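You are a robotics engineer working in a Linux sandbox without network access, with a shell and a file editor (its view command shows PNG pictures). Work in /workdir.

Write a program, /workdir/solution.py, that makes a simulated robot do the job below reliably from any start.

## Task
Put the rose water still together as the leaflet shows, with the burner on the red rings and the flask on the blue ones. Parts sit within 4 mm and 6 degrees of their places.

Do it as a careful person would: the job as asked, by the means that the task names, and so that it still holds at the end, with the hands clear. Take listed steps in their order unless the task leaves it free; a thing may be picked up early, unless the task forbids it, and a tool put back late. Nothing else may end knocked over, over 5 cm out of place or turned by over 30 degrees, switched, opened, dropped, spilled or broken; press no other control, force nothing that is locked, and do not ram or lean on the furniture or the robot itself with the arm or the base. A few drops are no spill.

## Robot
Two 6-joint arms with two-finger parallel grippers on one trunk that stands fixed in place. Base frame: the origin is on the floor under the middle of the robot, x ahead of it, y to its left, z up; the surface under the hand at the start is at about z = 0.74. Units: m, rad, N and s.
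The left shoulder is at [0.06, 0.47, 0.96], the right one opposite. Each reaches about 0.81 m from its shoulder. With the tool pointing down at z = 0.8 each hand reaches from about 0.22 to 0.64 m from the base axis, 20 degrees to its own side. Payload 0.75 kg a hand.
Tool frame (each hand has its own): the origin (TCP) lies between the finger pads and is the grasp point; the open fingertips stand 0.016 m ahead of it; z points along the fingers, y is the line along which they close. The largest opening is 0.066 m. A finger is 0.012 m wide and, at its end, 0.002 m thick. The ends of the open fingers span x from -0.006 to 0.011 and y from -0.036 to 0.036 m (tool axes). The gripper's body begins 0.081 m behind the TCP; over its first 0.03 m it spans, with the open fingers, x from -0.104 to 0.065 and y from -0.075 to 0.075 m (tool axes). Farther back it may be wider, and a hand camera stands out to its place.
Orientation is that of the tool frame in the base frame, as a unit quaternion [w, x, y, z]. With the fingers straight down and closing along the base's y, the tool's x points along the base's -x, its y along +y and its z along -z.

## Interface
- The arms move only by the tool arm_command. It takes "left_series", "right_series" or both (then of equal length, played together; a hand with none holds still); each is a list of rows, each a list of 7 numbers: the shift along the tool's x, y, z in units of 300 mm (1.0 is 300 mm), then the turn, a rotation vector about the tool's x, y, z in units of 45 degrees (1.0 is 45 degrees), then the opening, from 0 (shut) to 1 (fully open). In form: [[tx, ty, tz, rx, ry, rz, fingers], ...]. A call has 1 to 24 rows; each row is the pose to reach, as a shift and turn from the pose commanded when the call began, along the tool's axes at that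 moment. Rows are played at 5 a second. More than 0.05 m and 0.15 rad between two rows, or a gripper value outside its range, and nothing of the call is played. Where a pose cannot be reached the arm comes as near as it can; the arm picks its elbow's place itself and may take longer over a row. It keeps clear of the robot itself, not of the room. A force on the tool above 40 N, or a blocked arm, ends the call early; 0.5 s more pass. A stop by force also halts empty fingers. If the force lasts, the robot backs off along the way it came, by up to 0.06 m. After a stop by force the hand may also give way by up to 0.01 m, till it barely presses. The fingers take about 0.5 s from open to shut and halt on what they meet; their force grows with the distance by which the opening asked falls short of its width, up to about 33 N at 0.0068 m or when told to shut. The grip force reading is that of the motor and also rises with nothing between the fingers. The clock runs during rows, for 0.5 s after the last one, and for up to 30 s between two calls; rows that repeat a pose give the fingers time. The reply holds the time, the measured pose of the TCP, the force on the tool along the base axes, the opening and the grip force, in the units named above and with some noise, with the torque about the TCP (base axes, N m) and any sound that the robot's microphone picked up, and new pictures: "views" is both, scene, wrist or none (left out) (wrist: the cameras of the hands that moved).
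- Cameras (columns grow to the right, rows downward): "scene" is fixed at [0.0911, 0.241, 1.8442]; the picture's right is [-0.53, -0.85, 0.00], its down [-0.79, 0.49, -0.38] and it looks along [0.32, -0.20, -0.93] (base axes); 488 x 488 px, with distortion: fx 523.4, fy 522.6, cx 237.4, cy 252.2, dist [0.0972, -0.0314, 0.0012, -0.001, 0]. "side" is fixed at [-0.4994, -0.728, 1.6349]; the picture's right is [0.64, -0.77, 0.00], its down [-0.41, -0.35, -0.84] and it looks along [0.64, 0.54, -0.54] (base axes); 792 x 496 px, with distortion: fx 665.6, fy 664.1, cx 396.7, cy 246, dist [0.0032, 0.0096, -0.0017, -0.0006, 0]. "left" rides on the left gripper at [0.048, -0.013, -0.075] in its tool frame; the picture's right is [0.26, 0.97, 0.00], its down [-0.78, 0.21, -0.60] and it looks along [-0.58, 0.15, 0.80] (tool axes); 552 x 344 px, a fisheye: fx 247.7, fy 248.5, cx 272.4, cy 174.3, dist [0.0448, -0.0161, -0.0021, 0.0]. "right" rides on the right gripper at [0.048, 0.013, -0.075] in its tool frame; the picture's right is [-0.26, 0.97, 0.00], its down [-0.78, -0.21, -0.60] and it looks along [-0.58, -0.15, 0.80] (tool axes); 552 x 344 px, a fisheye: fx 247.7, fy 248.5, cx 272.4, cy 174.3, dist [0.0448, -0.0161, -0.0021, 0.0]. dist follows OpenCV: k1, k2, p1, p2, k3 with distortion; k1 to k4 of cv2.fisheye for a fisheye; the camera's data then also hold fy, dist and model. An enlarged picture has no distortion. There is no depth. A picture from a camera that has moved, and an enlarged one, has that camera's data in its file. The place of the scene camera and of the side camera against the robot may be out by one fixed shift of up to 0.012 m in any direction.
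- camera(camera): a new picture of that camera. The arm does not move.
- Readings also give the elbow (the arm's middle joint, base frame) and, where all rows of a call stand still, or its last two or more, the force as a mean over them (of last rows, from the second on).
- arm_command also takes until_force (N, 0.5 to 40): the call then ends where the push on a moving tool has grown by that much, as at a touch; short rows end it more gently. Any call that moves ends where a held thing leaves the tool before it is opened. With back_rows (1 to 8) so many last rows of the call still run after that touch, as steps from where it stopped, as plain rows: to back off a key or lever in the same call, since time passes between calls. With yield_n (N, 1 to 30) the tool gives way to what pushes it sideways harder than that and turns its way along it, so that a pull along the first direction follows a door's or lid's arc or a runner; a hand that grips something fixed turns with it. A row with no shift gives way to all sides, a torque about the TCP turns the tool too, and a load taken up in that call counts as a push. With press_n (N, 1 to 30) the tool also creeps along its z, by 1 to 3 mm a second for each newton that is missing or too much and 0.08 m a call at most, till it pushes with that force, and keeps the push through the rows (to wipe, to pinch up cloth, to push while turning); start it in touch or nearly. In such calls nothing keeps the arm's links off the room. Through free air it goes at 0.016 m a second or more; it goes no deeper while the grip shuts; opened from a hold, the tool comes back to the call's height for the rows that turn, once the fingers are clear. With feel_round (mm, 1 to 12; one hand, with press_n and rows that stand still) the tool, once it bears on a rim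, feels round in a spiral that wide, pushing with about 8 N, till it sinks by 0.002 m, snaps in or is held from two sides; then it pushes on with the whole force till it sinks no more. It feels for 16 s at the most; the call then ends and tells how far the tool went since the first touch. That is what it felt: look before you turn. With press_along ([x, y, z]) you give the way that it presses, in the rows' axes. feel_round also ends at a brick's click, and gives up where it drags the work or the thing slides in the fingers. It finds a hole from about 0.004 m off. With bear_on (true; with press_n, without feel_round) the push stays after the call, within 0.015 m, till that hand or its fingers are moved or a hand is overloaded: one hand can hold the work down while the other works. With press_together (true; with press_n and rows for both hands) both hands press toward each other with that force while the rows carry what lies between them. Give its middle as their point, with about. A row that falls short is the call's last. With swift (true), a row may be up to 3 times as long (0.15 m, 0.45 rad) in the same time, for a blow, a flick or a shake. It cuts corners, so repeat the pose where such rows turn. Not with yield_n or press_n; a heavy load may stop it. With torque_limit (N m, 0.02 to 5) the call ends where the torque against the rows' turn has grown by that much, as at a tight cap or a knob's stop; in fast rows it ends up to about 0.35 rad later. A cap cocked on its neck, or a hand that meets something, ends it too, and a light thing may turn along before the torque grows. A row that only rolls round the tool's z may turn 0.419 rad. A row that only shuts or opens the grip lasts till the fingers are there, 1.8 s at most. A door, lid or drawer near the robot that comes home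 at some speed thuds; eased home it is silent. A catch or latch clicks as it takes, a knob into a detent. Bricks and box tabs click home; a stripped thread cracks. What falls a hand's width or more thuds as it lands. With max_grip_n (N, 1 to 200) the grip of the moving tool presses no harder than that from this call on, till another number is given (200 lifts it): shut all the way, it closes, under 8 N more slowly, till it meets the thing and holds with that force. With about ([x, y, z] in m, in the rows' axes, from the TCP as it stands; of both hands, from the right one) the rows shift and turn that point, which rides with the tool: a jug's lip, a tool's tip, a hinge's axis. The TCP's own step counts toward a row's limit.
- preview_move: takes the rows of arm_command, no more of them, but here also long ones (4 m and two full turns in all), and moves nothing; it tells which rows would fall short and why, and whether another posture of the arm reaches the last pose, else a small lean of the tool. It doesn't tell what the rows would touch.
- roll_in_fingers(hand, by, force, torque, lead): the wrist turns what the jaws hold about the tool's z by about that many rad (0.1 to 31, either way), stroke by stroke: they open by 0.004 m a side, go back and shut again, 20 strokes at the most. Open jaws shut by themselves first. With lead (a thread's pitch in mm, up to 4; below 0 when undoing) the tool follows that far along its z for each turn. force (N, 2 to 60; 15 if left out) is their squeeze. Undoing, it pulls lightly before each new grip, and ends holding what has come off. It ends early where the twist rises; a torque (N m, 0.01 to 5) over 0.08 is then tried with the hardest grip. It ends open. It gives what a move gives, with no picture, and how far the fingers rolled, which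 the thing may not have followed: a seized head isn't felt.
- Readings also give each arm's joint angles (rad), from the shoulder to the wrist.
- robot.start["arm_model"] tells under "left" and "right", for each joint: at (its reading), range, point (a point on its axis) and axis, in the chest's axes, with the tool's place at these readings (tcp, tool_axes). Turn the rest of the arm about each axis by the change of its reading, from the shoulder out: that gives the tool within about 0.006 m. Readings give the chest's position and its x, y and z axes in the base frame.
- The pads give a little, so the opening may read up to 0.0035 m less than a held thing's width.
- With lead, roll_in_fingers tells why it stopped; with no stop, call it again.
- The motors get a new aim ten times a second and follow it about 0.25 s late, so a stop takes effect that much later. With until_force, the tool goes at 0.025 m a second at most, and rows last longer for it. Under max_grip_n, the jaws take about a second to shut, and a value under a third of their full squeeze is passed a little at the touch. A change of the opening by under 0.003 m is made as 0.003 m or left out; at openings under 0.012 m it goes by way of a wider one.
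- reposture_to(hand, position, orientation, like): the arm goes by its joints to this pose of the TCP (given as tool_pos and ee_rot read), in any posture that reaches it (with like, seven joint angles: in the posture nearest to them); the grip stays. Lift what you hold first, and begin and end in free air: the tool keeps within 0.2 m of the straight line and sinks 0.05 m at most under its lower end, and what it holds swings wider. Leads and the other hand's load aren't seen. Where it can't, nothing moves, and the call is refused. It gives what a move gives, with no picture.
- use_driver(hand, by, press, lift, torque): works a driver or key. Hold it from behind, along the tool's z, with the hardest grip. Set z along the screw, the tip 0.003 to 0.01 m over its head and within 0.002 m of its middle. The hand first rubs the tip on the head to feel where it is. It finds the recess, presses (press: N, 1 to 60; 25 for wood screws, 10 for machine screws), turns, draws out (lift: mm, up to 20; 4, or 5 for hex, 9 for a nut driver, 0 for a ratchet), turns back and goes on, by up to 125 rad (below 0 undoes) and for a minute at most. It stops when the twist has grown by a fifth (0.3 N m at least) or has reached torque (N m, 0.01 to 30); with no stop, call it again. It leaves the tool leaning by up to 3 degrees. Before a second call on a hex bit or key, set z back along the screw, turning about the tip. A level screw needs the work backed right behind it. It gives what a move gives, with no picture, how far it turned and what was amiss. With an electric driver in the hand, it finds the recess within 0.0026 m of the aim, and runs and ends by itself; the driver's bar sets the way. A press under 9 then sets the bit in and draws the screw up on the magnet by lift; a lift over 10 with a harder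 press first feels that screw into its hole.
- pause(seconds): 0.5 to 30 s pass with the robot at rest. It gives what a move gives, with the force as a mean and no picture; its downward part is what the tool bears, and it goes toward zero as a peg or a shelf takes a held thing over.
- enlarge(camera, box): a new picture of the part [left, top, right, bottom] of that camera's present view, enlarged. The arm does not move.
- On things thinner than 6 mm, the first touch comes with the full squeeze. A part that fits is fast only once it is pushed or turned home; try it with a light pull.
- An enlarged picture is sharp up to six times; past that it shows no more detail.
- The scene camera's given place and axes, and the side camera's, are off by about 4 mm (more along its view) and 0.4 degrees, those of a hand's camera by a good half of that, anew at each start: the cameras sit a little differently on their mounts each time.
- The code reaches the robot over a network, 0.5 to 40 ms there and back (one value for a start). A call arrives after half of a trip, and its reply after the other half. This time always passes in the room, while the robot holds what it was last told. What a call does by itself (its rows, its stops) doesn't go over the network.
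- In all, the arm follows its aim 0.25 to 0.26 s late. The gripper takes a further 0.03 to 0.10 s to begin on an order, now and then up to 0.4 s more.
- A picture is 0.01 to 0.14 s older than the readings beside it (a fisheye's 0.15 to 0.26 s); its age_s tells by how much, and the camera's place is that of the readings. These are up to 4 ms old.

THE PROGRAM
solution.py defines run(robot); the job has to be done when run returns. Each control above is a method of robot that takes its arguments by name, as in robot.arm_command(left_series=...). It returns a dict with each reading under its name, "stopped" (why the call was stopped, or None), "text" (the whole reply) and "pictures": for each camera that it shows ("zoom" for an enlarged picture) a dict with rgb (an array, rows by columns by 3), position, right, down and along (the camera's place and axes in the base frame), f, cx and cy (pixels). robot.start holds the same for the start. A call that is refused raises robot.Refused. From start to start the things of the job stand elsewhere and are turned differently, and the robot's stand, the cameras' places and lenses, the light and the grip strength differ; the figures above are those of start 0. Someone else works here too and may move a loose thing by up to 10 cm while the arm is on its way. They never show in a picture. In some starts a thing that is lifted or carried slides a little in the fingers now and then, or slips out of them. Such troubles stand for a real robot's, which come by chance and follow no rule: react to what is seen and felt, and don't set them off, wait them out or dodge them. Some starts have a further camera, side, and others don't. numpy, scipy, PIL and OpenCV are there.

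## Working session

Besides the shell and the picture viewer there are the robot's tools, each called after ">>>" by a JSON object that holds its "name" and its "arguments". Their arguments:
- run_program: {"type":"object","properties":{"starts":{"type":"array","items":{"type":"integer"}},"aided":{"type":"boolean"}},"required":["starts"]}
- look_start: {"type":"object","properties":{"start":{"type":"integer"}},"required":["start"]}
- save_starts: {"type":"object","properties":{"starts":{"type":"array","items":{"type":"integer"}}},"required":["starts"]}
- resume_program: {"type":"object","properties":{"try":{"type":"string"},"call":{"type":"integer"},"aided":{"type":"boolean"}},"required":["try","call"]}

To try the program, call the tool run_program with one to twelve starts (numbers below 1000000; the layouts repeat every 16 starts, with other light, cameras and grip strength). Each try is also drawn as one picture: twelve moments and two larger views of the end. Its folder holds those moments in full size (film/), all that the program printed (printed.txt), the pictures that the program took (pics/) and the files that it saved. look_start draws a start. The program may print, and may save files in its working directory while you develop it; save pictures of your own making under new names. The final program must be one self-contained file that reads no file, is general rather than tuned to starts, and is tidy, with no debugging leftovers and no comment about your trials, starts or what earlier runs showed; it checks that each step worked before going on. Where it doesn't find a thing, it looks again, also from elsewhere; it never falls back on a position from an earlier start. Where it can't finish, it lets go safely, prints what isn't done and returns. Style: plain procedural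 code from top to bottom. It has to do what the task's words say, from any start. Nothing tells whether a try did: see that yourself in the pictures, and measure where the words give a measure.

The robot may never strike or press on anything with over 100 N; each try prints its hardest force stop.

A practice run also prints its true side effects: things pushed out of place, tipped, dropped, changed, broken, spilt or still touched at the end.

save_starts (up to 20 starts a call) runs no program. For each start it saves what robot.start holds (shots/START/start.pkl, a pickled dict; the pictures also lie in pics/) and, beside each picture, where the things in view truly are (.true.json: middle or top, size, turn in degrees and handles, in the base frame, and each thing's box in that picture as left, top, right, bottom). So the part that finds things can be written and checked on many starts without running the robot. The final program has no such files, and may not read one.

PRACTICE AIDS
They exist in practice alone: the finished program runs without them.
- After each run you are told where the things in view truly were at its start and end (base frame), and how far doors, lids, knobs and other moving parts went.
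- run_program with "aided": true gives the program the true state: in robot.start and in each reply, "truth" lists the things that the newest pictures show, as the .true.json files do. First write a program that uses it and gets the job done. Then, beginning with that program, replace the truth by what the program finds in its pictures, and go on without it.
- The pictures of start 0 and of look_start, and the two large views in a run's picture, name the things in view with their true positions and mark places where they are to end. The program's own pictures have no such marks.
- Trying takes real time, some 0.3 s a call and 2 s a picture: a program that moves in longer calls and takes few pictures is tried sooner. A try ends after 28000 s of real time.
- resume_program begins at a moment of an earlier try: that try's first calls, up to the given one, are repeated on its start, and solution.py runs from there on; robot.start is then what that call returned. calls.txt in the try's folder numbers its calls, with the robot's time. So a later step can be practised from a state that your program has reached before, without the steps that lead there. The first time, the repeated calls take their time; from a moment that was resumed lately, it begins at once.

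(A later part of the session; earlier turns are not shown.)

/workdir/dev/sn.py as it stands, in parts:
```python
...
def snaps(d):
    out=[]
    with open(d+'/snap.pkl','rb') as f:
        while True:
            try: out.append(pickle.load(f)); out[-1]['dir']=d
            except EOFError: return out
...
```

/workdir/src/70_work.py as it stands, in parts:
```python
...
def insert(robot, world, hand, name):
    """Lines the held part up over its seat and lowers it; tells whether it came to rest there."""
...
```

```bash
cd /workdir && cat src/10_solid.py src/15_dist.py src/20_tables.py src/21_shapes.py; cat dev/hooks.py
```

```text
# ---------------------------------------------------------------- solids and their edges
# A cone row is: foot (3), axis (3), length, both radii, weight (0 if it faces inward).
# A crease row is: point (3), tangent (3), the normals of its two faces (6), length, convex.

def lathe(profile, at=(0, 0, 0)):
    """A solid of revolution; the profile (radius, height) runs out, up, in and down."""
    points, at = np.array(profile, float) * MM, np.array(at) * MM
    steps = np.roll(points, -1, axis=0) - points
    normals = unit(np.c_[steps[:, 1], -steps[:, 0]])
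    cones, creases = [], []
    for i, ((r, z), (dr, dz)) in enumerate(zip(points, steps)):
        if r > 0 or dr > 0:
            axis = UP if dz >= 0 else -UP
            cones.append([*(at + z * UP), *axis, max(abs(dz), 1e-5), r, r + dr, dz > 1e-4])
        if r > 0:
            count = int(16 + 1700 * r)
            angles = (np.arange(count) + 0.37 * i) * 2 * np.pi / count
            out = np.c_[np.cos(angles), np.sin(angles), np.zeros(count)]
            faces = [out * n[0] + UP * n[1] for n in (normals[i - 1], normals[i])]
            facts = [2 * np.pi * r / count, normals[i - 1] @ steps[i] < 0]
            creases.append(np.hstack([at + r * out + z * UP, np.cross(UP, out), *faces,
                                      np.tile(facts, (count, 1))]))
    return {"cones": cones, "creases": creases, "lathes": [(at, points)]}


def tube(path, radius, weight=1):
    """A round tube along a path of corners; weight tells how much its edges count."""
    path, r = np.array(path, float) * MM, radius * MM
    cones = [[*a, *unit(b - a), norm(b - a), r, r, weight] for a, b in zip(path, path[1:])]
    return {"cones": cones, "rods": cones}


def block(corners, spacing=8):
    """The convex hull of some corners."""
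    hull = ConvexHull(np.array(corners, float) * MM)
    creases = []
    for i, neighbours in enumerate(hull.neighbors):
        for k, j in enumerate(neighbours):
            first, second = hull.equations[[i, j], :3]
            if j > i and first @ second < 0.999:
                a, b = hull.points[np.delete(hull.simplices[i], k)]
                count = int(norm(b - a) / (spacing * MM)) + 1
                along = (np.arange(count)[:, None] + 0.5) / count
                facts = np.r_[unit(b - a), first, second, norm(b - a) / count, 1]
                creases.append(np.hstack([a + along * (b - a), np.tile(facts, (count, 1))]))
    return {"creases": creases, "blocks": [np.unique(hull.equations.round(7), axis=0)]}


def box(xs, ys, zs):
    return block([(x, y, z) for x in xs for y in ys for z in zs])


def solid(*pieces):
    """Joins pieces, and adds their hull, points on their skin and a ball round them."""
    out = {key: [item for piece in pieces for item in piece.get(key, [])]
           for key in ("cones", "rods", "creases", "lathes", "blocks")}
    out["cones"], out["rods"] = (np.reshape(out[key], (-1, 10)) for key in ("cones", "rods"))
    out["creases"] = np.vstack(out["creases"] + [np.zeros((0, 14))])
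    points = [out["creases"][:, :3]]
    for cone in out["cones"][out["cones"][:, 9] > 0]:
        angles = np.linspace(0, 2 * np.pi, int(6 + 700 * cone[7]), endpoint=False)
        ring = about(2, angles)[:, :, 0] @ swing(UP, cone[3:6]).T
        points += [cone[:3] + part * cone[6] * cone[3:6] + ring * np.interp(part, (0, 1), cone[7:9])
                   for part in np.linspace(0, 1, int(cone[6] / (9 * MM)) + 2)]
    points = np.vstack(points)
    out["hull"] = points[ConvexHull(points).vertices]
    out["skin"] = points[np.unique(np.round(points / (9 * MM)), axis=0, return_index=True)[1]]
    out["middle"] = (points.min(axis=0) + points.max(axis=0)) / 2
    out["radius"] = norm(points - out["middle"]).max()
    return out


def hides(shape, points, eye):
    """Which of the points the solid hides from the eye (all in the solid's frame)."""
    hidden = np.zeros(len(points), bool)
    rays = eye - points
    along = np.clip(np.sum((shape["middle"] - points) * rays, axis=1) / norm(rays) ** 2, 0, 1)
    near = np.flatnonzero(norm(points + along[:, None] * rays - shape["middle"]) < shape["radius"])
    if not len(near):
        return hidden
    points, rays, cones = points[near], rays[near], shape["cones"]
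    if len(cones):
        foot, axis, length = cones[:, :3], cones[:, 3:6], cones[:, 6]
        slope = (cones[:, 8] - cones[:, 7]) / length
        z, dz = points @ axis.T - np.sum(foot * axis, axis=1), rays @ axis.T
        r, dr = cones[:, 7] + slope * z, slope * dz
        a = np.sum(rays * rays, axis=1)[:, None] - dz * dz - dr * dr + 1e-18
        b = np.sum(points * rays, axis=1)[:, None] - rays @ foot.T - z * dz - r * dr
        c = (np.sum(points * points, axis=1)[:, None] - 2 * points @ foot.T
             + np.sum(foot * foot, axis=1) - z * z - r * r)
        i, j = np.nonzero(b * b > a * c)
        a, b, c, z, dz = (m[i, j] for m in (a, b, c, z, dz))
        for sign in (-1, 1):
            t = (sign * np.sqrt(b * b - a * c) - b) / a
            height = z + t * dz
            hidden[near[i[(t > 0) & (t < 1) & (height >= 0) & (height <= length[j])]]] = True
    for planes in shape["blocks"]:
        rate = rays @ planes[:, :3].T + 1e-15
        t = -(points @ planes[:, :3].T + planes[:, 3]) / rate
        enters = np.where(rate < 0, t, 0).max(axis=1, initial=0)
        hidden[near] |= enters < np.where(rate > 0, t, 1).min(axis=1, initial=1)
    return hidden


def edges(shape, eye):
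    """Points, tangents and weights of the solid's edges that an eye in its frame can see."""
    rows = shape["creases"]
    first, second = rows[:, 6:9], rows[:, 9:12]
    front = [np.sum(n * (eye - rows[:, :3]), axis=1) > 0 for n in (first, second)]
    sharpness = np.clip(1.6 * (0.85 - np.sum(first * second, axis=1)), 0, 0.6)
    weight = np.where(front[0] & front[1], sharpness, (front[0] != front[1]) * rows[:, 13])
    keep = (weight > 0.1) & (rows[:, 12] > 0)
    found = [(rows[keep, :3], rows[keep, 3:6], unit(first[keep] + second[keep]),
              weight[keep] * np.minimum(rows[keep, 12], 3 * MM))]

    cones = shape["cones"][shape["cones"][:, 9] > 0]
    foot, axis, length, radius = cones[:, :3], cones[:, 3:6], cones[:, 6:7], cones[:, 7:8]
    flare = cones[:, 8:9] - radius
    height = np.sum((eye - foot) * axis, axis=1, keepdims=True)
    toward = eye - foot - height * axis
    cosine = (radius + height * flare / length) / np.maximum(norm(toward), 1e-9)[:, None]
    slant = np.hypot(length, flare)[:, 0]
    counts = np.ceil(slant / (2.5 * MM)).astype(int) * (np.abs(cosine[:, 0]) < 1)
    i = np.repeat(np.arange(len(cones)), counts)
    part = ((np.arange(len(i)) - (np.cumsum(counts) - counts)[i] + 0.5) / counts[i])[:, None]
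    toward = unit(toward[i])
    across = np.cross(axis[i], toward) * np.sqrt(1 - cosine[i] ** 2)
    for out in (toward * cosine[i] + across, toward * cosine[i] - across):
        line = axis[i] * length[i] + out * flare[i]
        found.append((foot[i] + out * radius[i] + part * line, unit(line),
                      unit(out * length[i] - axis[i] * flare[i]),
                      cones[i, 9] * slant[i] / counts[i]))

    points, tangents, normals, weights = (np.concatenate(column) for column in zip(*found))
    seen = ~hides(shape, points + 0.12 * MM * normals, eye)
    return points[seen], tangents[seen], weights[seen] / (2.5 * MM)


def distance(shape, points):
    """How far the points (in the solid's frame) lie outside the solid."""
    out = np.ones(len(points))
    for at, profile in shape["lathes"]:
        r = norm(points[:, :2] - at[:2])[:, None] - profile[:, 0]
        z = (points[:, 2] - at[2])[:, None] - profile[:, 1]
        dr, dz = (np.roll(profile, -1, axis=0) - profile).T
        part = np.clip((r * dr + z * dz) / (dr * dr + dz * dz), 0, 1)
        gap = np.sqrt(np.min((r - part * dr) ** 2 + (z - part * dz) ** 2, axis=1))
        inside = np.sum(((z < 0) != (z < dz)) & ((r * dz < z * dr) == (dz > 0)), axis=1) % 2
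        out = np.minimum(out, np.where(inside, -gap, gap))
    rods = shape["rods"]
    if len(rods):
        along = points @ rods[:, 3:6].T - np.sum(rods[:, :3] * rods[:, 3:6], axis=1)
        square = (norm(points)[:, None] ** 2 - 2 * points @ rods[:, :3].T + norm(rods[:, :3]) ** 2
                  - along ** 2 + (along - np.clip(along, 0, rods[:, 6])) ** 2)
        out = np.minimum(out, np.min(np.sqrt(np.abs(square)) - rods[:, 7], axis=1))
    for planes in shape["blocks"]:
        out = np.minimum(out, np.max(points @ planes[:, :3].T + planes[:, 3], axis=1))
    return out


# ---------------------------------------------------------------- shapes (millimetres)

PROFILES = {
    "burner": [(0, 0), (22.1, 0), (23.8, 1.8), (23.8, 20.3), (23, 22), (9.9, 27.2), (9.9, 34.1),
               (7.5, 34.1), (7.2, 33.8), (7.2, 16.4), (0, 16.4)],
    "wick": [(0, 0), (4.2, 0), (6, 1.5), (6, 12.1), (10, 12.1), (10, 14.8), (6.9, 14.8),
             (6.9, 23.8), (2.9, 23.8), (2.9, 29.3), (2, 31.2), (0, 31.2)],
    "stove": [(39.5, 0), (41.9, 0), (41.9, 65.7), (39.5, 65.7)],
    "boiler": [(0, 0), (33.6, 0), (37.2, 2.4), (37.2, 7.2), (43.7, 7.2), (49.5, 18.9),
               (50.2, 24.3), (46.4, 35.3), (42.1, 39.9), (27.9, 48.1), (27.9, 64.3), (26.6, 64.3),
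               (25.7, 61.7), (25.7, 45.7), (44.6, 24.5), (33.7, 3.3), (0, 3.3)],
    "column": [(21.4, 0), (23, 0), (24.4, 1.5), (24.4, 9.3), (27.8, 9.3), (27.8, 52.9),
               (26.6, 52.9), (25.5, 50.4), (25.5, 12.2), (21.4, 12.2)],
    "basket": [(0, 0), (24.2, 0), (24.2, 28.1), (23.4, 28.1), (23.4, 22.2), (2.9, 22.2), (2.9, 43),
               (6.3, 43), (6.3, 52.4), (6, 53.5), (0, 53.5)],
    "dome": [(0, 0), (23, 0), (24.4, 1.5), (24.4, 9), (27.8, 9), (29.7, 16.7), (27.8, 25),
             (26.2, 27.9), (8.4, 43.9), (8.4, 57.8), (6.5, 57.8), (4.4, 54.2), (4.4, 42.2),
             (0, 42.2)],
    "flask": [(0, 0), (17.6, 0), (19.7, 1.3), (19.7, 30.8), (8.8, 39.3), (8.8, 50.2), (7.1, 50.2),
              (6.2, 49.1), (6.2, 35.2), (0, 35.2)],
    "funnel": [(3.3, 0), (4.8, 0), (4.8, 12.2), (9.2, 12.2), (9.2, 14.3), (19, 26), (19, 33.9),
               (17.7, 33.9), (17.7, 26.6), (3.3, 13.1)],
    "tripod foot": [(37.5, 0), (43, 0), (43, 4.8), (37.5, 4.8)],
    "tripod": [(31, 82.3), (43, 82.3), (43, 89.9), (33, 89.9), (31, 88.1)],
    "bucket": [(4.7, 0), (27.9, 0), (27.9, 6.6), (36.8, 6.6), (36.8, 67), (37.7, 69.8),
               (37.7, 70.1), (35.2, 70.1), (35.2, 7.7), (7.4, 7.7), (4.7, 5.7)],
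    "coil foot": [(0, 0), (2.3, 0), (3.7, 1.3), (3.7, 16.3), (12.5, 16.3), (12.5, 20.6),
                  (0, 20.6)],
    "coil": [(0, 79.7), (3.8, 79.7), (8, 83.1), (8, 102.2), (7.5, 102.2), (4.7, 98.9), (4.7, 86.9),
             (0, 86.9)],
    "thermometer": [(0, 0), (1.1, 0), (2.4, 1.7), (2.4, 16.4), (14.7, 16.4), (14.7, 27.9),
                    (0, 27.9)],
    "pipe": [(0, 36.9), (4.4, 36.9), (4.4, 46.2), (7.3, 46.2), (7.3, 49.7), (6.7, 49.7),
             (6.7, 85.9), (4.5, 85.9), (2.9, 82.2), (2.9, 68.7), (0, 68.7)],
    "pipe foot": [(0, 0), (4.2, 0), (4.2, 8.7), (7.3, 8.7), (7.3, 12.3), (0, 12.3)],
    "red inner": [(25.7, 16), (27.7, 16), (27.7, 21), (25.7, 21)],
    "red outer": [(42.9, 16), (46.7, 16), (46.7, 21), (42.9, 21)],
    "blue inner": [(21.8, 16), (23.9, 16), (23.9, 20.6), (21.8, 20.6)],
    "blue outer": [(44.9, 16), (47.3, 16), (47.3, 21.3), (44.9, 21.3)],
}
# The coil's tube: (radius, angle in degrees, height) of its corners.
WINDING = [(0, 0, 23), (16, -28, 23.8), *np.linspace((27.9, 0, 26.3), (27.9, 1800, 71.2), 101),
           (16, 28, 74.3), (0, 0, 78.8)]
# The pipe's bent tube: (x, z) of its corners.
NECK = [(-67.2, 56.5), (-21.5, 76), (54, 57), (63.7, 48.6), (67.1, 38.6), (67.1, 12)]
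# Where the red and the blue rings lie along the base.
RED, BLUE = -67, 67
# The boards' wooden sockets: x, y, bore, radius, height.
SOCKETS = {
    "boiler board": [(15.4, -112.4, 6.4, 10.9, 23.6)],
    "cooler board": [(-26.4, -101.3, 6.7, 10.5, 25), (57, -101.7, 2.9, 8.9, 25.5),
                     (9.7, -6.3, 4.7, 13, 28.7), (-110.6, 111.3, 5.6, 8.8, 63.5),
                     (22.8, 111, 4.9, 8.8, 25.6)],
}
# A finger's blade, as slices (z, least x, most x, inner y, outer y) in the tool's axes.
BLADE = [(16, -1.9, 8.3, 0.1, 0.2), (-30, -17.2, 17.2, 3.8, 21.2)]


def turned(name, x=0):
    return lathe(PROFILES[name], (x, 0, 0))


def rounded(piece):
    """A block that takes up room but has no sharp edges to look for."""
    return {**piece, "creases": [rows * (np.arange(14) != 12) for rows in piece["creases"]]}


def finger(side):
    """A finger; only the end of its blade has edges to look for."""
    def part(slices):
        return block([(x, side * y, z) for z, low, high, *ys in slices
                      for x in (low, high) for y in ys], 2)
    blade = part(BLADE)
    blade["creases"] = [rows[rows[:, 2] > -24 * MM] for rows in blade["creases"]]
    return solid(blade, rounded(part([BLADE[1], (-80, -39, 24, 8, 30)])),
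                 rounded(part([(-42, 0, 24, 6, 27), (-50, 0, 28, 7, 28), (-80, 0, 28, 8, 30)])))


def shapes():
    """The solids of the parts, the other things on the table and the robot's arms."""
    out = {name: solid(turned(name)) for name in (
        "burner", "wick", "stove", "boiler", "column", "basket", "dome", "flask", "funnel",
        "bucket", "thermometer")}
    legs = about(2, np.array([90, 210, 330]) * DEG)[:, :2, 0] * 40.1
    out["tripod"] = solid(turned("tripod"), turned("tripod foot"),
                          *[tube([(x, y, 4), (x, y, 84)], 2.4) for x, y in legs])
    winding = [(r * np.cos(a * DEG), r * np.sin(a * DEG), z) for r, a, z in WINDING]
    out["coil"] = solid(turned("coil"), turned("coil foot"), tube(winding, 3.15, 0.3))
    out["pipe"] = solid(turned("pipe", RED), turned("pipe foot", BLUE),
                        tube([(x, 0, z) for x, z in NECK], 4.8))
    out["base"] = solid(rounded(box((-131, 126), (-62, 62), (0, 16))),
                        turned("red inner", RED), turned("red outer", RED),
                        turned("blue inner", BLUE), turned("blue outer", BLUE))
    for name, sockets in SOCKETS.items():
        out[name] = solid(rounded(box((-140, 140), (-150, 150), (0, 9.5))),
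                          box((-138, 138), (-148, 148), (8, 10)),
                          *[lathe([(bore, 10), (r, 10), (r, top), (bore, top)], (x, y, 0))
                            for x, y, bore, r, top in sockets])
    sheet = [(x, y + back, z) for x in (-210, 210) for y, z in ((-96, 0), (42, 263))
             for back in (0, 2)]
    out["leaflet"] = solid(block(sheet), rounded(block(
        [(x, y, z) for x in (-205, 205) for y, z in ((-90, 0), (96, 0), (44, 250))])))
    for hand in HANDS:
        out[hand] = solid(box((-38, 28), (-75, 75), (-105, -80)),
                          box((-35, 35), (-40, 40), (-235, -105)),
                          box((-117, -38), (-24, 24), (-140, -92)))
        out[f"{hand} link 1"] = solid(box((-30, 85), (-45, 45), (0, 330)))
        out[f"{hand} link 2"] = solid(box((-28, 28), (-42, 42), (0, 320)))
        out.update({f"{hand} finger {side}": finger(side) for side in (-1, 1)})
    return out


SHAPES = shapes()


# ---- dev hooks
import pickle,time,sys,traceback,os
np.set_printoptions(precision=1,suppress=True,linewidth=200)
NM={'still base':'base','spirit burner':'burner','wick holder':'wick','stove ring':'stove','copper boiler':'boiler','brass column':'column','petal basket':'basket','onion dome':'dome','blue flask':'flask','small funnel':'funnel','tripod':'tripod','cooling bucket':'bucket','cooling coil':'coil','swan neck pipe':'pipe','thermometer':'thermometer','still leaflet':'leaflet'}
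LIMIT=1100
DEV={'n':0,'pic':0,'truth':{},'t':0,'depth':0,'t0':time.time()}
def log(*a):
    with open('log.txt','a') as f: print('%d p%d'%(DEV['n'],DEV['pic']),*a,file=f)
def keep(kind,world,**kw):
    with open('snap.pkl','ab') as f: pickle.dump({'kind':kind,'n':DEV['n'],'pic':DEV['pic'],'world':{k:v for k,v in world.items() if k!='lenses'},'truth':DEV['truth'],**kw},f)
class Spy:
    def __init__(s,r): s.r=r; s.start=r.start; s.Refused=r.Refused; s.see(r.start)
    def see(s,r):
        for t in r.get('truth') or []: DEV['truth'][NM.get(t['name'],t['name'])]=t
        for p in r.get('pictures',{}).values(): p['pic']=DEV['pic']
    def __getattr__(s,k):
        def f(**kw):
            if DEV['n']>LIMIT: raise RuntimeError('call limit')
            r=getattr(s.r,k)(**kw); DEV['n']+=1; DEV['pic']+=bool(r.get('pictures')); s.see(r)
            if 'left_force' in r: DEV['last']=r
            ex=[l for l in r['text'].split('\n') if not l.startswith(('left_','right_','time','chest','left joints','right joints','stops so','picture'))]
            if ex and k not in('enlarge','camera'): log('TEXT',ex)
            return r
        return f
def wrapf(name,after=None,before=None):
    g=globals(); f=g[name]
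    def w(*a,**k):
        b=before(*a,**k) if before else None
        try: r=f(*a,**k)
        except Trouble as e:
            if not getattr(e,'told',0): e.told=1; log('TROUBLE in',name,e)
            raise
        if after: after(r,b,*a,**k)
        return r
    g[name]=w
def _err(world,name):
    t=DEV['truth'].get(name)
    if not t or 'centre' not in t or name not in world['pose']: return ''
    c=apply(where(world,name),SHAPES[name]['hull']); return 'err %s tilt %.0f/%.0f'%(((c.min(0)+c.max(0))/2-t['centre'])*1e3,angle_between(where(world,name)[:3,2],UP)/DEG,t.get('tilt',-1))
def _cb(world,views,name,spreads,beside=(),pivot=None,guesses=()):
    if views and 'top' not in views[0]['eye']: keep('confirm',world,views=[{k:x for k,x in v.items() if k not in('rgb','tone','maps')} for v in views],name=name,spreads=spreads,beside=beside,pivot=pivot,guesses=guesses)
    return world['pose'][name]@pose(SHAPES[name]['middle']),[where(world,h) for h in HANDS]
def _ca(r,b,world,views,name,spreads,beside=(),pivot=None,guesses=()):
    d=difference(world['pose'][name]@pose(SHAPES[name]['middle']),b[0])
    log('  see' if r else '  NOTSEEN',name,' '.join('%s%.2f/%d'%(v['eye'][0],*match_of(world,[v],[name])) for v in views),'d',d[:3]*1e3,d[3:]/DEG,'hands %.1f %.1f'%tuple(norm(where(world,h)[:3,3]-t[:3,3])*1e3 for h,t in zip(HANDS,b[1])),
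        ('off %s %.1f'%((where(world,name)[:3,3]-seat_of(world,name)[:3,3])*1e3,angle_between(where(world,name)[:3,2],UP)/DEG) if len(views)>1 and name in STEPS and all(k in world['pose'] for k in (STEPS[name][0],'coil','base')) else ''),_err(world,name))
wrapf('confirm',_ca,_cb)
wrapf('look_around',lambda r,b,robot,world,h:log('  around',h,difference(where(world,h),b)*1e3),lambda robot,world,h:where(world,h))
wrapf('settle',lambda r,b,robot,world,h,goal,point,tol,**k:log('  settle',DEV['n']-b[0],b[1],'->',(apply(where(world,h),point)-apply(goal,point))*1e3),lambda robot,world,h,goal,point,tol,**k:(DEV['n'],(apply(where(world,h),point)-apply(goal,point))*1e3))
wrapf('glide',lambda r,b,robot,world,h,goal,*a:log('   glide',(where(world,h)[:3,3]-goal[:3,3])*1e3,'F',DEV['last'][h+'_force']))
wrapf('grasp',lambda r,b,robot,world,h,name,grip:log('  width %.1f of %.0f'%(world[h]['width']*1e3,grip['width']*1e3),DEV['last'][h+'_grip_force']),lambda robot,world,h,name,grip:log('GRASP',name,h,'tilt %.0f'%(angle_between(-grip['tool'][:3,2],UP)/DEG*np.sign(-grip['tool'][2,0])),'w',grip['width'],'q',reach(world,h,where(world,name)@grip['tool'])))
wrapf('advance',lambda r,b,robot,world,name:log('DONE' if seated(world,name) else 'MOVED',name,_err(world,name),'lost',world['lost'] or '','real %d cpu %d'%(time.time()-DEV['t0'],time.process_time())),lambda robot,world,name:keep('advance',world,name=name))
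wrapf('plan_move',lambda r,b,world,name,aside:log(' PLAN',name,'aside'*aside,r[1],'w%.0f lean %.0f'%(r[2].get('width',0)*1e3,angle_between(-(where(world,name)@r[2]['tool'])[:3,2],UP)/DEG),'' if r[0]=='seat' else r[0]+' ','at',(middle(world,name)*1e3).round(),'tilt %.0f'%(angle_between(where(world,name)[:3,2],UP)/DEG)),lambda world,name,aside:keep('plan',world,name=name,aside=aside))
wrapf('drag_base',lambda r,b,robot,world,h,*a:log(' dragged',(where(world,h)[:3,3])*1e3),lambda robot,world,h,grip,*a:log('DRAG',h,grip['width'],difference(a[0][-1]@grip['tool'],a[0][0]@grip['tool'])*1e3))
wrapf('detect',lambda r,b,world,view,name:log('  detect',view['eye'],name,'%.2f'%r[0],apply(r[1],SHAPES[name]['middle'])*1e3,'tilt %.0f'%(angle_between(r[1][:3,2],UP)/DEG)))
wrapf('survey',lambda r,b,robot,world:(log('SURVEYED lost',world['lost'],'seated',[k for k in STEPS if seated(world,k)],'cpu %d'%time.process_time()),keep('survey',world)),lambda robot,world:log('SURVEY lost',world['lost'] if world['surveys'] else 'all'))
wrapf('route',None,lambda world,h,goal,opening:keep('route',world,h=h,goal=goal,opening=opening))
for _k in('approach','lift','set_down','insert','free_hand','inspect','park','withdraw','open_hand'): wrapf(_k,None,lambda robot,world,*a,_k=_k:log(' '+_k,*[x for x in a if isinstance(x,str)]))
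for _k in('play','check_hold','lose'): wrapf(_k)
def _fa(r,b,robot,world,h,way,pace):
    load=held_by(world,h)
    with open('follow.pkl','ab') as f: pickle.dump(dict(n=DEV['n'],h=h,goal=way[-1],aim=world[h]['aim'],q=world[h]['q'],q0=b,sense=DEV['sense'][-1],load=load,pace=pace,at=load and apply(world['pose'][load],SHAPES[load]['middle']),F=DEV['last'][h+'_force']),f)
wrapf('lead',lambda r,b,world,h,q,sense:DEV.update(sense=sense))
wrapf('follow',_fa,lambda robot,world,h,way,pace:world[h]['q'])
wrapf('play',lambda r,b,robot,world,h,aims:'base' in world['lost'] and not world[h]['opening'] and log('   pull',where(world,h)[:3,3]*1e3,'lead',(world[h]['aim']-world[h]['q'])*1e3,'F',DEV['last'][h+'_force'],'w %.1f'%(world[h]['width']*1e3)))
_run=run
def run(robot):
    try: _run(Spy(robot))
    except Exception: log(traceback.format_exc()); print(traceback.format_exc()[-600:])
    import resource; print('calls',DEV['n'],'real %d cpu %d'%(time.time()-DEV['t0'],time.process_time()),'rss',resource.getrusage(0).ru_maxrss//1024)
wrapf('cross_check',lambda r,b,robot,world,names:log('CROSS',' '.join('%s %.2f'%x for x in r.items())))
wrapf('turn_to',lambda r,b,robot,world,h,n:log(' turn_to',h,n,out_of_sight(world,h,n)))
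```

```bash
cd /workdir && cat dev/t49.py dev/lo.sh dev/ev.sh; ls runs | tail -12; ls runs/031_start186 | head; timeout 500 python dev/t49.py runs/031_start186 440 485 dome column
```

```text
from sn import *
d,a,b=sys.argv[1],int(sys.argv[2]),int(sys.argv[3])
for s in snaps(d):
    if a<=s['n']<=b:
        print(s['n'],s['kind'],s.get('name',s.get('h')),[(k,s['truth'][k]['centre'],s['truth'][k]['tilt']) for k in sys.argv[4:]])
        if s['kind']=='route':
            w=wcopy(s); h=s['h']; way=route(w,h,s['goal'],s['opening']); 
            for q in way[::max(1,len(way)//14)]:
                L=arm_at(w,h,q); k=sys.argv[4]; B=hand_balls(s['opening'])
                fa=apply(L[2],np.outer(np.linspace(0,.3,13),UP))
                print('    q',q,'tcp',L[6][:3,3].round(3),'hand gap %.3f'%clearance(w,apply(L[6],B[:,:3]),B[:,3],[k],.3),'forearm axis gap %.3f'%clearance(w,fa,0,[k],.3),'load %.3f'%(clearance(w,apply(L[6]@w['pose'][held_by(w,h)],SHAPES[held_by(w,h)]['skin']),0,[k],.3) if held_by(w,h) else 0))
#!/bin/sh
# usage: lo.sh RUN START FROM TO [regex to leave out]
awk -v a=$3 -v b=$4 '$1>=a && $1<=b' runs/$1_start$2/log.txt | grep -v "settle\|${5:-zzzz}" | sed 's/ p[0-9]* / /; s/  */ /g; s/\[ /[/g; s/ \]/]/g; s/; the commanded pose.*one//' | cut -c1-170
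#!/bin/sh
# usage: ev.sh RUN  -> events of all starts
for d in runs/$1_start*; do echo "== $d"; grep "TROUBLE\|DROPPED\| shove \|NOTSEEN\|TEXT\| rest \| offer \|aside\|Traceback" $d/log.txt | sed 's/ d \[.*//; s/; the commanded pose.*one//; s/ p[0-9]* / /' | cut -c1-130 | uniq -f1 | head -${2:-25}; done
030_start157
030_start162
031_start161
031_start163
031_start164
031_start172
031_start174
031_start175
031_start178
031_start181
031_start185
031_start186
calls.txt
film
film.png
follow.pkl
log.txt
pics
printed.txt
snap.pkl
solution.py
444 confirm flask [('dome', [0.421, -0.03, 0.943], 0), ('column', [0.42, -0.031, 0.896], 0)]
444 advance funnel [('dome', [0.421, -0.03, 0.943], 0), ('column', [0.42, -0.031, 0.896], 0)]
444 plan funnel [('dome', [0.421, -0.03, 0.943], 0), ('column', [0.42, -0.031, 0.896], 0)]
444 route left [('dome', [0.421, -0.03, 0.943], 0), ('column', [0.42, -0.031, 0.896], 0)]
    q [-0.7   0.78  1.18 -0.23  0.64  0.4 ] tcp [0.51 0.04 0.84] hand gap 0.018 forearm axis gap 0.152 load 0.000
    q [-0.68  0.76  1.21 -0.24  0.65  0.43] tcp [0.51 0.05 0.85] hand gap 0.028 forearm axis gap 0.164 load 0.000
    q [-0.63  0.69  1.27 -0.26  0.69  0.51] tcp [0.52 0.08 0.86] hand gap 0.059 forearm axis gap 0.198 load 0.000
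    q [-0.58  0.62  1.34 -0.29  0.72  0.59] tcp [0.52 0.11 0.88] hand gap 0.090 forearm axis gap 0.231 load 0.000
    q [-0.53  0.55  1.4  -0.32  0.75  0.67] tcp [0.51 0.14 0.9 ] hand gap 0.121 forearm axis gap 0.264 load 0.000
    q [-0.48  0.48  1.47 -0.35  0.79  0.75] tcp [0.51 0.17 0.91] hand gap 0.149 forearm axis gap 0.296 load 0.000
    q [-0.43  0.41  1.53 -0.38  0.82  0.83] tcp [0.5  0.19 0.92] hand gap 0.176 forearm axis gap 0.300 load 0.000
    q [-0.38  0.34  1.6  -0.41  0.86  0.91] tcp [0.49 0.22 0.94] hand gap 0.202 forearm axis gap 0.300 load 0.000
    q [-0.33  0.27  1.67 -0.44  0.89  1.  ] tcp [0.48 0.24 0.95] hand gap 0.227 forearm axis gap 0.300 load 0.000
    q [-0.28  0.2   1.73 -0.47  0.92  1.08] tcp [0.47 0.27 0.96] hand gap 0.251 forearm axis gap 0.300 load 0.000
    q [-0.23  0.13  1.8  -0.5   0.96  1.16] tcp [0.45 0.29 0.97] hand gap 0.272 forearm axis gap 0.300 load 0.000
    q [-0.18  0.06  1.86 -0.53  0.99  1.24] tcp [0.43 0.31 0.97] hand gap 0.292 forearm axis gap 0.300 load 0.000
    q [-0.13 -0.01  1.93 -0.56  1.02  1.32] tcp [0.41 0.33 0.98] hand gap 0.300 forearm axis gap 0.300 load 0.000
    q [-0.08 -0.08  1.99 -0.59  1.06  1.4 ] tcp [0.4  0.34 0.99] hand gap 0.300 forearm axis gap 0.300 load 0.000
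    q [-0.03 -0.16  2.06 -0.62  1.09  1.48] tcp [0.37 0.35 0.99] hand gap 0.300 forearm axis gap 0.300 load 0.000
    q [ 0.02 -0.23  2.13 -0.65  1.12  1.56] tcp [0.35 0.36 1.  ] hand gap 0.300 forearm axis gap 0.300 load 0.000
    q [ 0.06 -0.27  2.17 -0.67  1.15  1.62] tcp [0.34 0.37 1.  ] hand gap 0.300 forearm axis gap 0.300 load 0.000
447 route right [('dome', [0.421, -0.03, 0.943], 0), ('column', [0.42, -0.031, 0.896], 0)]
    q [ 0.02 -0.27  2.16  0.58  1.12 -1.5 ] tcp [ 0.34 -0.37  1.  ] hand gap 0.300 forearm axis gap 0.300 load 0.000
    q [ 0.04 -0.25  2.15  0.55  1.12 -1.42] tcp [ 0.34 -0.37  1.  ] hand gap 0.298 forearm axis gap 0.300 load 0.000
    q [ 0.1  -0.19  2.12  0.46  1.13 -1.19] tcp [ 0.34 -0.36  0.98] hand gap 0.289 forearm axis gap 0.300 load 0.000
    q [ 0.16 -0.13  2.09  0.36  1.13 -0.95] tcp [ 0.34 -0.36  0.97] hand gap 0.279 forearm axis gap 0.300 load 0.000
    q [ 0.22 -0.08  2.07  0.27  1.13 -0.72] tcp [ 0.34 -0.36  0.95] hand gap 0.261 forearm axis gap 0.300 load 0.000
    q [ 0.28 -0.02  2.04  0.18  1.14 -0.48] tcp [ 0.35 -0.35  0.94] hand gap 0.247 forearm axis gap 0.300 load 0.000
    q [ 0.34  0.04  2.01  0.08  1.14 -0.25] tcp [ 0.35 -0.35  0.92] hand gap 0.229 forearm axis gap 0.300 load 0.000
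    q [ 0.4   0.09  1.98 -0.01  1.14 -0.01] tcp [ 0.35 -0.34  0.91] hand gap 0.207 forearm axis gap 0.300 load 0.000
    q [ 0.46  0.15  1.95 -0.1   1.15  0.22] tcp [ 0.36 -0.34  0.9 ] hand gap 0.188 forearm axis gap 0.300 load 0.000
    q [ 0.52  0.21  1.92 -0.2   1.15  0.46] tcp [ 0.36 -0.33  0.89] hand gap 0.171 forearm axis gap 0.271 load 0.000
    q [ 0.58  0.26  1.89 -0.29  1.15  0.69] tcp [ 0.37 -0.32  0.88] hand gap 0.156 forearm axis gap 0.243 load 0.000
    q [ 0.64  0.32  1.86 -0.39  1.16  0.93] tcp [ 0.38 -0.31  0.87] hand gap 0.141 forearm axis gap 0.214 load 0.000
    q [ 0.7   0.38  1.84 -0.48  1.16  1.16] tcp [ 0.38 -0.3   0.86] hand gap 0.124 forearm axis gap 0.186 load 0.000
    q [ 0.76  0.43  1.81 -0.57  1.16  1.4 ] tcp [ 0.39 -0.29  0.85] hand gap 0.108 forearm axis gap 0.160 load 0.000
    q [ 0.82  0.49  1.78 -0.67  1.17  1.63] tcp [ 0.39 -0.27  0.84] hand gap 0.093 forearm axis gap 0.137 load 0.000
    q [ 0.88  0.55  1.75 -0.76  1.17  1.87] tcp [ 0.39 -0.25  0.83] hand gap 0.075 forearm axis gap 0.118 load 0.000
    q [ 0.94  0.6   1.72 -0.85  1.17  2.11] tcp [ 0.4  -0.23  0.83] hand gap 0.062 forearm axis gap 0.108 load 0.000
    q [ 0.98  0.64  1.7  -0.92  1.18  2.26] tcp [ 0.4  -0.21  0.82] hand gap 0.053 forearm axis gap 0.106 load 0.000
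452 confirm funnel [('dome', [0.421, -0.03, 0.943], 0), ('column', [0.42, -0.031, 0.896], 0)]
454 confirm funnel [('dome', [0.421, -0.03, 0.943], 0), ('column', [0.42, -0.031, 0.896], 0)]
463 confirm funnel [('dome', [0.421, -0.03, 0.943], 0), ('column', [0.42, -0.031, 0.896], 0)]
463 route right [('dome', [0.421, -0.03, 0.943], 0), ('column', [0.42, -0.031, 0.896], 0)]
    q [ 0.9   0.62  1.73 -0.92  1.12  2.19] tcp [ 0.42 -0.24  0.82] hand gap 0.060 forearm axis gap 0.106 load 0.192
    q [ 0.9   0.51  1.71 -0.88  1.19  2.1 ] tcp [ 0.42 -0.24  0.87] hand gap 0.056 forearm axis gap 0.123 load 0.171
    q [ 0.9   0.43  1.68 -0.85  1.27  2.  ] tcp [ 0.42 -0.24  0.91] hand gap 0.064 forearm axis gap 0.148 load 0.159
    q [ 0.9   0.36  1.61 -0.82  1.37  1.9 ] tcp [ 0.42 -0.24  0.96] hand gap 0.087 forearm axis gap 0.179 load 0.157
    q [ 0.9   0.31  1.52 -0.81  1.47  1.8 ] tcp [ 0.42 -0.24  1.01] hand gap 0.114 forearm axis gap 0.216 load 0.168
    q [ 0.88  0.36  1.44 -0.7   1.44  1.58] tcp [ 0.42 -0.22  0.99] hand gap 0.092 forearm axis gap 0.206 load 0.143
    q [ 0.85  0.44  1.32 -0.55  1.41  1.28] tcp [ 0.43 -0.19  0.98] hand gap 0.066 forearm axis gap 0.196 load 0.111
    q [ 0.82  0.51  1.21 -0.4   1.38  0.98] tcp [ 0.44 -0.15  0.96] hand gap 0.048 forearm axis gap 0.188 load 0.080
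    q [ 0.8   0.59  1.09 -0.25  1.34  0.69] tcp [ 0.45 -0.12  0.95] hand gap 0.039 forearm axis gap 0.182 load 0.054
    q [ 0.77  0.67  0.97 -0.11  1.31  0.39] tcp [ 0.47 -0.09  0.94] hand gap 0.026 forearm axis gap 0.179 load 0.036
    q [0.74 0.74 0.86 0.04 1.28 0.1 ] tcp [ 0.48 -0.06  0.94] hand gap 0.023 forearm axis gap 0.177 load 0.030
    q [ 0.72  0.82  0.74  0.19  1.25 -0.2 ] tcp [ 0.49 -0.04  0.94] hand gap 0.031 forearm axis gap 0.177 load 0.039
    q [ 0.69  0.89  0.63  0.34  1.22 -0.49] tcp [ 0.5  -0.01  0.95] hand gap 0.041 forearm axis gap 0.178 load 0.056
    q [ 0.66  0.97  0.51  0.48  1.18 -0.79] tcp [0.52 0.   0.96] hand gap 0.043 forearm axis gap 0.179 load 0.076
    q [ 0.65  1.    0.51  0.57  1.13 -0.96] tcp [0.53 0.01 0.95] hand gap 0.039 forearm axis gap 0.174 load 0.086
    q [ 0.65  1.    0.66  0.62  1.01 -1.06] tcp [0.53 0.01 0.91] hand gap 0.016 forearm axis gap 0.149 load 0.091
    q [ 0.65  1.04  0.72  0.66  0.92 -1.14] tcp [0.53 0.01 0.86] hand gap 0.008 forearm axis gap 0.128 load 0.110
467 confirm funnel [('dome', [0.421, -0.03, 0.943], 0), ('column', [0.42, -0.031, 0.896], 0)]
469 confirm flask [('dome', [0.421, -0.03, 0.943], 0), ('column', [0.42, -0.031, 0.896], 0)]
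472 confirm funnel [('dome', [0.421, -0.03, 0.943], 0), ('column', [0.42, -0.031, 0.896], 0)]
477 confirm funnel [('dome', [0.421, -0.03, 0.943], 0), ('column', [0.42, -0.031, 0.896], 0)]
482 confirm funnel [('dome', [0.818, 0.46, 0.762], 121), ('column', [0.423, -0.029, 0.899], 65)]
484 route right [('dome', [0.801, 0.456, 0.762], 121), ('column', [0.423, -0.029, 0.899], 65)]
    q [ 0.62  0.94  0.92  0.72  0.88 -1.26] tcp [ 0.52 -0.01  0.86] hand gap 0.008 forearm axis gap 0.144 load 0.000
    q [ 0.62  0.92  0.92  0.71  0.89 -1.24] tcp [ 0.52 -0.01  0.87] hand gap 0.010 forearm axis gap 0.148 load 0.000
    q [ 0.62  0.91  0.9   0.69  0.91 -1.22] tcp [ 0.52 -0.01  0.88] hand gap 0.015 forearm axis gap 0.153 load 0.000
    q [ 0.62  0.9   0.89  0.68  0.93 -1.2 ] tcp [ 0.52 -0.01  0.89] hand gap 0.019 forearm axis gap 0.159 load 0.000
    q [ 0.62  0.9   0.89  0.68  0.93 -1.2 ] tcp [ 0.52 -0.01  0.89] hand gap 0.019 forearm axis gap 0.159 load 0.000
    q [ 0.62  0.87  0.9   0.69  0.92 -1.21] tcp [ 0.52 -0.01  0.91] hand gap 0.025 forearm axis gap 0.167 load 0.000
    q [ 0.62  0.84  0.9   0.69  0.91 -1.22] tcp [ 0.53 -0.01  0.93] hand gap 0.034 forearm axis gap 0.174 load 0.000
    q [ 0.62  0.81  0.91  0.7   0.91 -1.22] tcp [ 0.53 -0.01  0.95] hand gap 0.042 forearm axis gap 0.183 load 0.000
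    q [ 0.62  0.78  0.91  0.7   0.9  -1.23] tcp [ 0.53 -0.01  0.97] hand gap 0.049 forearm axis gap 0.192 load 0.000
    q [ 0.62  0.75  0.91  0.71  0.89 -1.24] tcp [ 0.53 -0.01  0.99] hand gap 0.058 forearm axis gap 0.202 load 0.000
    q [ 0.62  0.72  0.92  0.71  0.88 -1.25] tcp [ 0.53 -0.01  1.01] hand gap 0.069 forearm axis gap 0.213 load 0.000
    q [ 0.62  0.69  0.92  0.72  0.88 -1.26] tcp [ 0.53 -0.01  1.02] hand gap 0.080 forearm axis gap 0.224 load 0.000
    q [ 0.62  0.69  0.92  0.72  0.88 -1.26] tcp [ 0.53 -0.01  1.02] hand gap 0.080 forearm axis gap 0.224 load 0.000
    q [ 0.62  0.69  0.92  0.72  0.88 -1.26] tcp [ 0.53 -0.01  1.02] hand gap 0.080 forearm axis gap 0.224 load 0.000
485 route left [('dome', [0.852, 0.407, 0.762], 121), ('column', [0.423, -0.029, 0.899], 65)]
    q [ 0.06 -0.27  2.18 -0.67  1.14  1.62] tcp [0.34 0.37 0.99] hand gap 0.300 forearm axis gap 0.300 load 0.000
    q [-0.01 -0.27  2.17 -0.64  1.15  1.56] tcp [0.33 0.36 0.99] hand gap 0.300 forearm axis gap 0.300 load 0.000
    q [-0.13 -0.27  2.17 -0.59  1.16  1.43] tcp [0.31 0.33 0.99] hand gap 0.300 forearm axis gap 0.300 load 0.000
    q [-0.26 -0.27  2.16 -0.54  1.17  1.31] tcp [0.29 0.3  0.99] hand gap 0.300 forearm axis gap 0.300 load 0.000
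    q [-0.39 -0.27  2.16 -0.49  1.18  1.19] tcp [0.27 0.28 0.98] hand gap 0.294 forearm axis gap 0.300 load 0.000
    q [-0.52 -0.27  2.15 -0.44  1.19  1.07] tcp [0.25 0.26 0.98] hand gap 0.276 forearm axis gap 0.300 load 0.000
    q [-0.65 -0.26  2.15 -0.39  1.2   0.95] tcp [0.22 0.25 0.98] hand gap 0.264 forearm axis gap 0.300 load 0.000
    q [-0.78 -0.26  2.14 -0.34  1.21  0.83] tcp [0.2  0.23 0.98] hand gap 0.258 forearm axis gap 0.300 load 0.000
    q [-0.91 -0.26  2.14 -0.29  1.22  0.71] tcp [0.17 0.22 0.97] hand gap 0.260 forearm axis gap 0.300 load 0.000
    q [-1.03 -0.26  2.13 -0.24  1.23  0.59] tcp [0.15 0.21 0.97] hand gap 0.268 forearm axis gap 0.300 load 0.000
    q [-1.16 -0.26  2.13 -0.19  1.24  0.47] tcp [0.12 0.21 0.97] hand gap 0.282 forearm axis gap 0.300 load 0.000
    q [-1.29 -0.26  2.12 -0.14  1.25  0.35] tcp [0.1  0.2  0.97] hand gap 0.300 forearm axis gap 0.300 load 0.000
    q [-1.42 -0.25  2.12 -0.09  1.26  0.23] tcp [0.07 0.2  0.97] hand gap 0.300 forearm axis gap 0.300 load 0.000
    q [-1.55 -0.25  2.11 -0.04  1.27  0.1 ] tcp [0.05 0.2  0.97] hand gap 0.300 forearm axis gap 0.300 load 0.000
    q [-1.64 -0.25  2.11  0.    1.28  0.01] tcp [0.03 0.2  0.97] hand gap 0.300 forearm axis gap 0.300 load 0.000
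```

```bash
cd /workdir && dev/lo.sh 031 186 444 485 | cut -c1-260
```

```text
444 see flask l0.67/102 r0.61/76 d [0.3 -0.3 -0.3] [0.2 -0.7 -0.] hands 0.4 0.4 off [-0.3 -1.4 0.9] 0.8 err [-17.3 -5.1 0.9] tilt 1/0
444 DONE flask err [-17.3 -5.1 0.9] tilt 1/0 lost real 1193 cpu 203
444 PLAN funnel right w38 lean 46 at [422. -240. 769.] tilt 2
444 approach right funnel
447 around left [1. 0.9 -0.5 -1.4 2.7 -5.2]
451 around right [1.2 0.8 1.3 3.9 -0.5 -5.]
452 see funnel r0.81/91 d [-0.2 0.2 0.] [0.9 1.5 0.] hands 0.0 0.1 err [-16.8 -3.1 0.7] tilt 0/0
452 GRASP funnel right tilt 45 w 0.038 q [0.9 0.7 1.7 -1. 1.1 2.3]
453 glide [-1.6 -0.2 -2.6] F [-3.4, -4.8, 2.7]
454 see funnel r0.74/89 d [-0.4 0.3 0.] [-0.1 -0. -0.] hands 0.0 0.2 err [-16.4 -3.7 0.1] tilt 0/0
455 glide [-1.1 -0. -1.6] F [-3.5, -3.0, 4.4]
456 glide [-0.8 -0.4 -1.6] F [0.4, -0.2, -5.9]
457 glide [-0.9 -0.7 -1.2] F [1.2, 0.8, -6.2]
458 glide [-0.5 -0.1 -1.6] F [-0.6, -0.4, -4.9]
459 glide [-0.3 -0.2 -1.3] F [2.3, 2.5, -6.6]
461 width 37.3 of 38 21.1
461 lift right funnel
462 glide [-0.9 0. -2.4] F [1.8, 2.3, -6.4]
463 see funnel r0.69/94 d [-0.6 0.2 -0.7] [-0.2 -0.8 0.2] hands 0.0 0.4 err [-16.3 -3.3 0.] tilt 0/0
463 insert right funnel
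467 see funnel r0.59/95 l0.65/84 d [2.6 0.1 0.8] [0.1 0.3 -0.1] hands 3.8 3.0 off [-0.1 -1.9 22.8] 0.5 err [-17.1 -3.4 -1.] tilt 0/1
469 see flask l0.65/74 r0.64/88 d [0.1 0.1 -0.1] [0. -0. -0.] hands 0.6 0.2 off [0.5 0.7 -0.9] 0.6 err [-16.6 -3.2 -0.9] tilt 1/0
470 glide [-0.8 -1.3 -3.4] F [-16.7, -13.1, 3.0]
472 see funnel r0.57/95 l0.68/87 d [1.4 0.1 1.1] [-0.1 -0. 0.1] hands 0.2 0.2 off [-1.2 -1.9 13.7] 0.8 err [-17. -3.6 -0.1] tilt 1/1
473 glide [0.5 -0.2 0.] F [23.1, 17.5, -4.6]
474 glide [-0.2 -0.9 -0.8] F [5.8, 3.0, 3.4]
475 glide [0.6 -0.1 1.8] F [0.4, 0.1, 5.8]
477 see funnel r0.71/84 l0.71/76 d [0. 0. 0.3] [-0. 0.1 0.] hands 0.1 0.0 off [0.6 -0.2 0.4] 0.3 err [-17.5 -3.1 -0.5] tilt 0/0
477 open_hand right
478 TEXT ['heard: thud']
480 glide [-0.7 -1.5 0.2] F [19.9, 14.6, -3.0]
482 see funnel r0.70/93 l0.74/88 d [0. -0.2 0.1] [0.1 -0.2 0.] hands 0.2 0.3 off [0.5 -0.2 0.4] 0.3 err [-17.5 -3.4 -0.4] tilt 0/0
482 DONE funnel err [-17.5 -3.4 -0.4] tilt 0/0 lost real 1267 cpu 209
482 free_hand left
483 free_hand right
484 withdraw right
485 SURVEY lost set()
485 park left
```

```bash
cd /workdir && cat > dev/t50.py <<'EOF'
from sn import *
d,a,b=sys.argv[1],int(sys.argv[2]),int(sys.argv[3])
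last=None
for s in snaps(d):
    if a<=s['n']<=b:
        cur=[(k,{x:y for x,y in s['truth'][k].items() if x in('centre','tilt','turn','yaw','size')}) for k in sys.argv[4:] if k in s['truth']]
        if cur!=last: print(s['n'],s['kind'],s.get('name',s.get('h')),' | '.join('%s %s'%(k,list(v.values())) for k,v in cur))
        last=cur
EOF
python - <<'EOF'
import sys; sys.path.insert(0,'dev')
from sn import *
s=[x for x in snaps('runs/031_start186') if x['n']==477][0]
print(s['truth']['column'])
EOF
python dev/t50.py runs/031_start186 250 490 boiler column dome | cut -c1-280; sed -n 474,482p runs/031_start186/calls.txt | cut -c1-400; ls runs/029_start145
```

```text
{'name': 'brass column', 'centre': [0.42, -0.031, 0.896], 'size': [0.055, 0.055, 0.053], 'yaw': -59.0, 'tilt': 0, 'foot_top_z': [0.87, 0.923]}
252 confirm stove boiler [[0.634, 0.398, 0.782], [0.098, 0.098, 0.064], 155.0, 0] | column [[0.508, 0.345, 0.776], [0.055, 0.055, 0.053], -92.0, 0] | dome [[0.624, 0.249, 0.779], [0.058, 0.058, 0.058], -53.0, 0]
268 confirm boiler boiler [[0.633, 0.399, 0.807], [0.098, 0.098, 0.064], 155.0, 0] | column [[0.508, 0.345, 0.776], [0.055, 0.055, 0.053], -92.0, 0] | dome [[0.624, 0.249, 0.779], [0.058, 0.058, 0.058], -53.0, 0]
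271 confirm boiler boiler [[0.421, -0.032, 0.864], [0.098, 0.098, 0.064], 102.0, 1] | column [[0.508, 0.345, 0.776], [0.055, 0.055, 0.053], -92.0, 0] | dome [[0.624, 0.249, 0.779], [0.058, 0.058, 0.058], -53.0, 0]
276 confirm boiler boiler [[0.419, -0.03, 0.855], [0.098, 0.098, 0.064], 102.0, 1] | column [[0.508, 0.345, 0.776], [0.055, 0.055, 0.053], -92.0, 0] | dome [[0.624, 0.249, 0.779], [0.058, 0.058, 0.058], -53.0, 0]
285 confirm boiler boiler [[0.42, -0.031, 0.847], [0.098, 0.098, 0.064], 102.0, 0] | column [[0.508, 0.345, 0.776], [0.055, 0.055, 0.053], -92.0, 0] | dome [[0.624, 0.249, 0.779], [0.058, 0.058, 0.058], -53.0, 0]
300 confirm column boiler [[0.42, -0.031, 0.847], [0.098, 0.098, 0.064], 102.0, 0] | column [[0.507, 0.345, 0.802], [0.055, 0.055, 0.053], -92.0, 0] | dome [[0.624, 0.249, 0.779], [0.058, 0.058, 0.058], -53.0, 0]
303 confirm column boiler [[0.42, -0.031, 0.847], [0.098, 0.098, 0.064], 102.0, 0] | column [[0.422, -0.031, 0.917], [0.055, 0.055, 0.053], -59.0, 0] | dome [[0.624, 0.249, 0.779], [0.058, 0.058, 0.058], -53.0, 0]
308 confirm column boiler [[0.42, -0.031, 0.847], [0.098, 0.098, 0.064], 102.0, 0] | column [[0.421, -0.03, 0.909], [0.055, 0.055, 0.053], -59.0, 1] | dome [[0.624, 0.249, 0.779], [0.058, 0.058, 0.058], -53.0, 0]
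314 confirm column boiler [[0.42, -0.031, 0.847], [0.098, 0.098, 0.064], 102.0, 0] | column [[0.421, -0.031, 0.897], [0.055, 0.055, 0.053], -59.0, 0] | dome [[0.624, 0.249, 0.779], [0.058, 0.058, 0.058], -53.0, 0]
319 confirm column boiler [[0.42, -0.031, 0.847], [0.098, 0.098, 0.064], 102.0, 0] | column [[0.421, -0.031, 0.896], [0.055, 0.055, 0.053], -59.0, 0] | dome [[0.624, 0.249, 0.779], [0.058, 0.058, 0.058], -53.0, 0]
345 confirm basket boiler [[0.42, -0.031, 0.847], [0.098, 0.098, 0.064], 102.0, 0] | column [[0.42, -0.031, 0.896], [0.055, 0.055, 0.053], -59.0, 0] | dome [[0.624, 0.249, 0.779], [0.058, 0.058, 0.058], -53.0, 0]
361 confirm dome boiler [[0.42, -0.031, 0.847], [0.098, 0.098, 0.064], 102.0, 0] | column [[0.42, -0.031, 0.896], [0.055, 0.055, 0.053], -59.0, 0] | dome [[0.624, 0.249, 0.806], [0.058, 0.058, 0.058], -53.0, 1]
364 confirm dome boiler [[0.42, -0.031, 0.847], [0.098, 0.098, 0.064], 102.0, 0] | column [[0.42, -0.031, 0.896], [0.055, 0.055, 0.053], -59.0, 0] | dome [[0.421, -0.03, 0.978], [0.058, 0.058, 0.058], -81.0, 0]
370 confirm dome boiler [[0.42, -0.031, 0.847], [0.098, 0.098, 0.064], 102.0, 0] | column [[0.42, -0.031, 0.896], [0.055, 0.055, 0.053], -59.0, 0] | dome [[0.42, -0.03, 0.954], [0.058, 0.058, 0.058], -81.0, 1]
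377 confirm dome boiler [[0.42, -0.031, 0.847], [0.098, 0.098, 0.064], 102.0, 0] | column [[0.42, -0.031, 0.896], [0.055, 0.055, 0.053], -59.0, 0] | dome [[0.421, -0.03, 0.943], [0.058, 0.058, 0.058], -81.0, 0]
482 confirm funnel boiler [[0.42, -0.031, 0.847], [0.098, 0.098, 0.064], 101.0, 0] | column [[0.423, -0.029, 0.899], [0.055, 0.055, 0.053], -52.0, 65] | dome [[0.818, 0.46, 0.762], [0.058, 0.058, 0.058], -42.0, 121]
484 route right boiler [[0.42, -0.031, 0.847], [0.098, 0.098, 0.064], 101.0, 0] | column [[0.423, -0.029, 0.899], [0.055, 0.055, 0.053], -52.0, 65] | dome [[0.801, 0.456, 0.762], [0.058, 0.058, 0.058], -131.0, 121]
485 route left boiler [[0.42, -0.031, 0.847], [0.098, 0.098, 0.064], 101.0, 0] | column [[0.423, -0.029, 0.899], [0.055, 0.055, 0.053], -52.0, 65] | dome [[0.852, 0.407, 0.762], [0.058, 0.058, 0.058], 39.0, 121]
474 670.8 s arm_command
475 672.6 s arm_command
476 672.6 s enlarge
477 672.6 s enlarge
478 674.2 s arm_command
479 675.1 s arm_command
480 677.4 s arm_command
481 677.4 s enlarge
482 677.4 s enlarge
calls.txt
film
film.png
follow.pkl
log.txt
pics
printed.txt
snap.pkl
solution.py
top2.pkl
world.pkl
```

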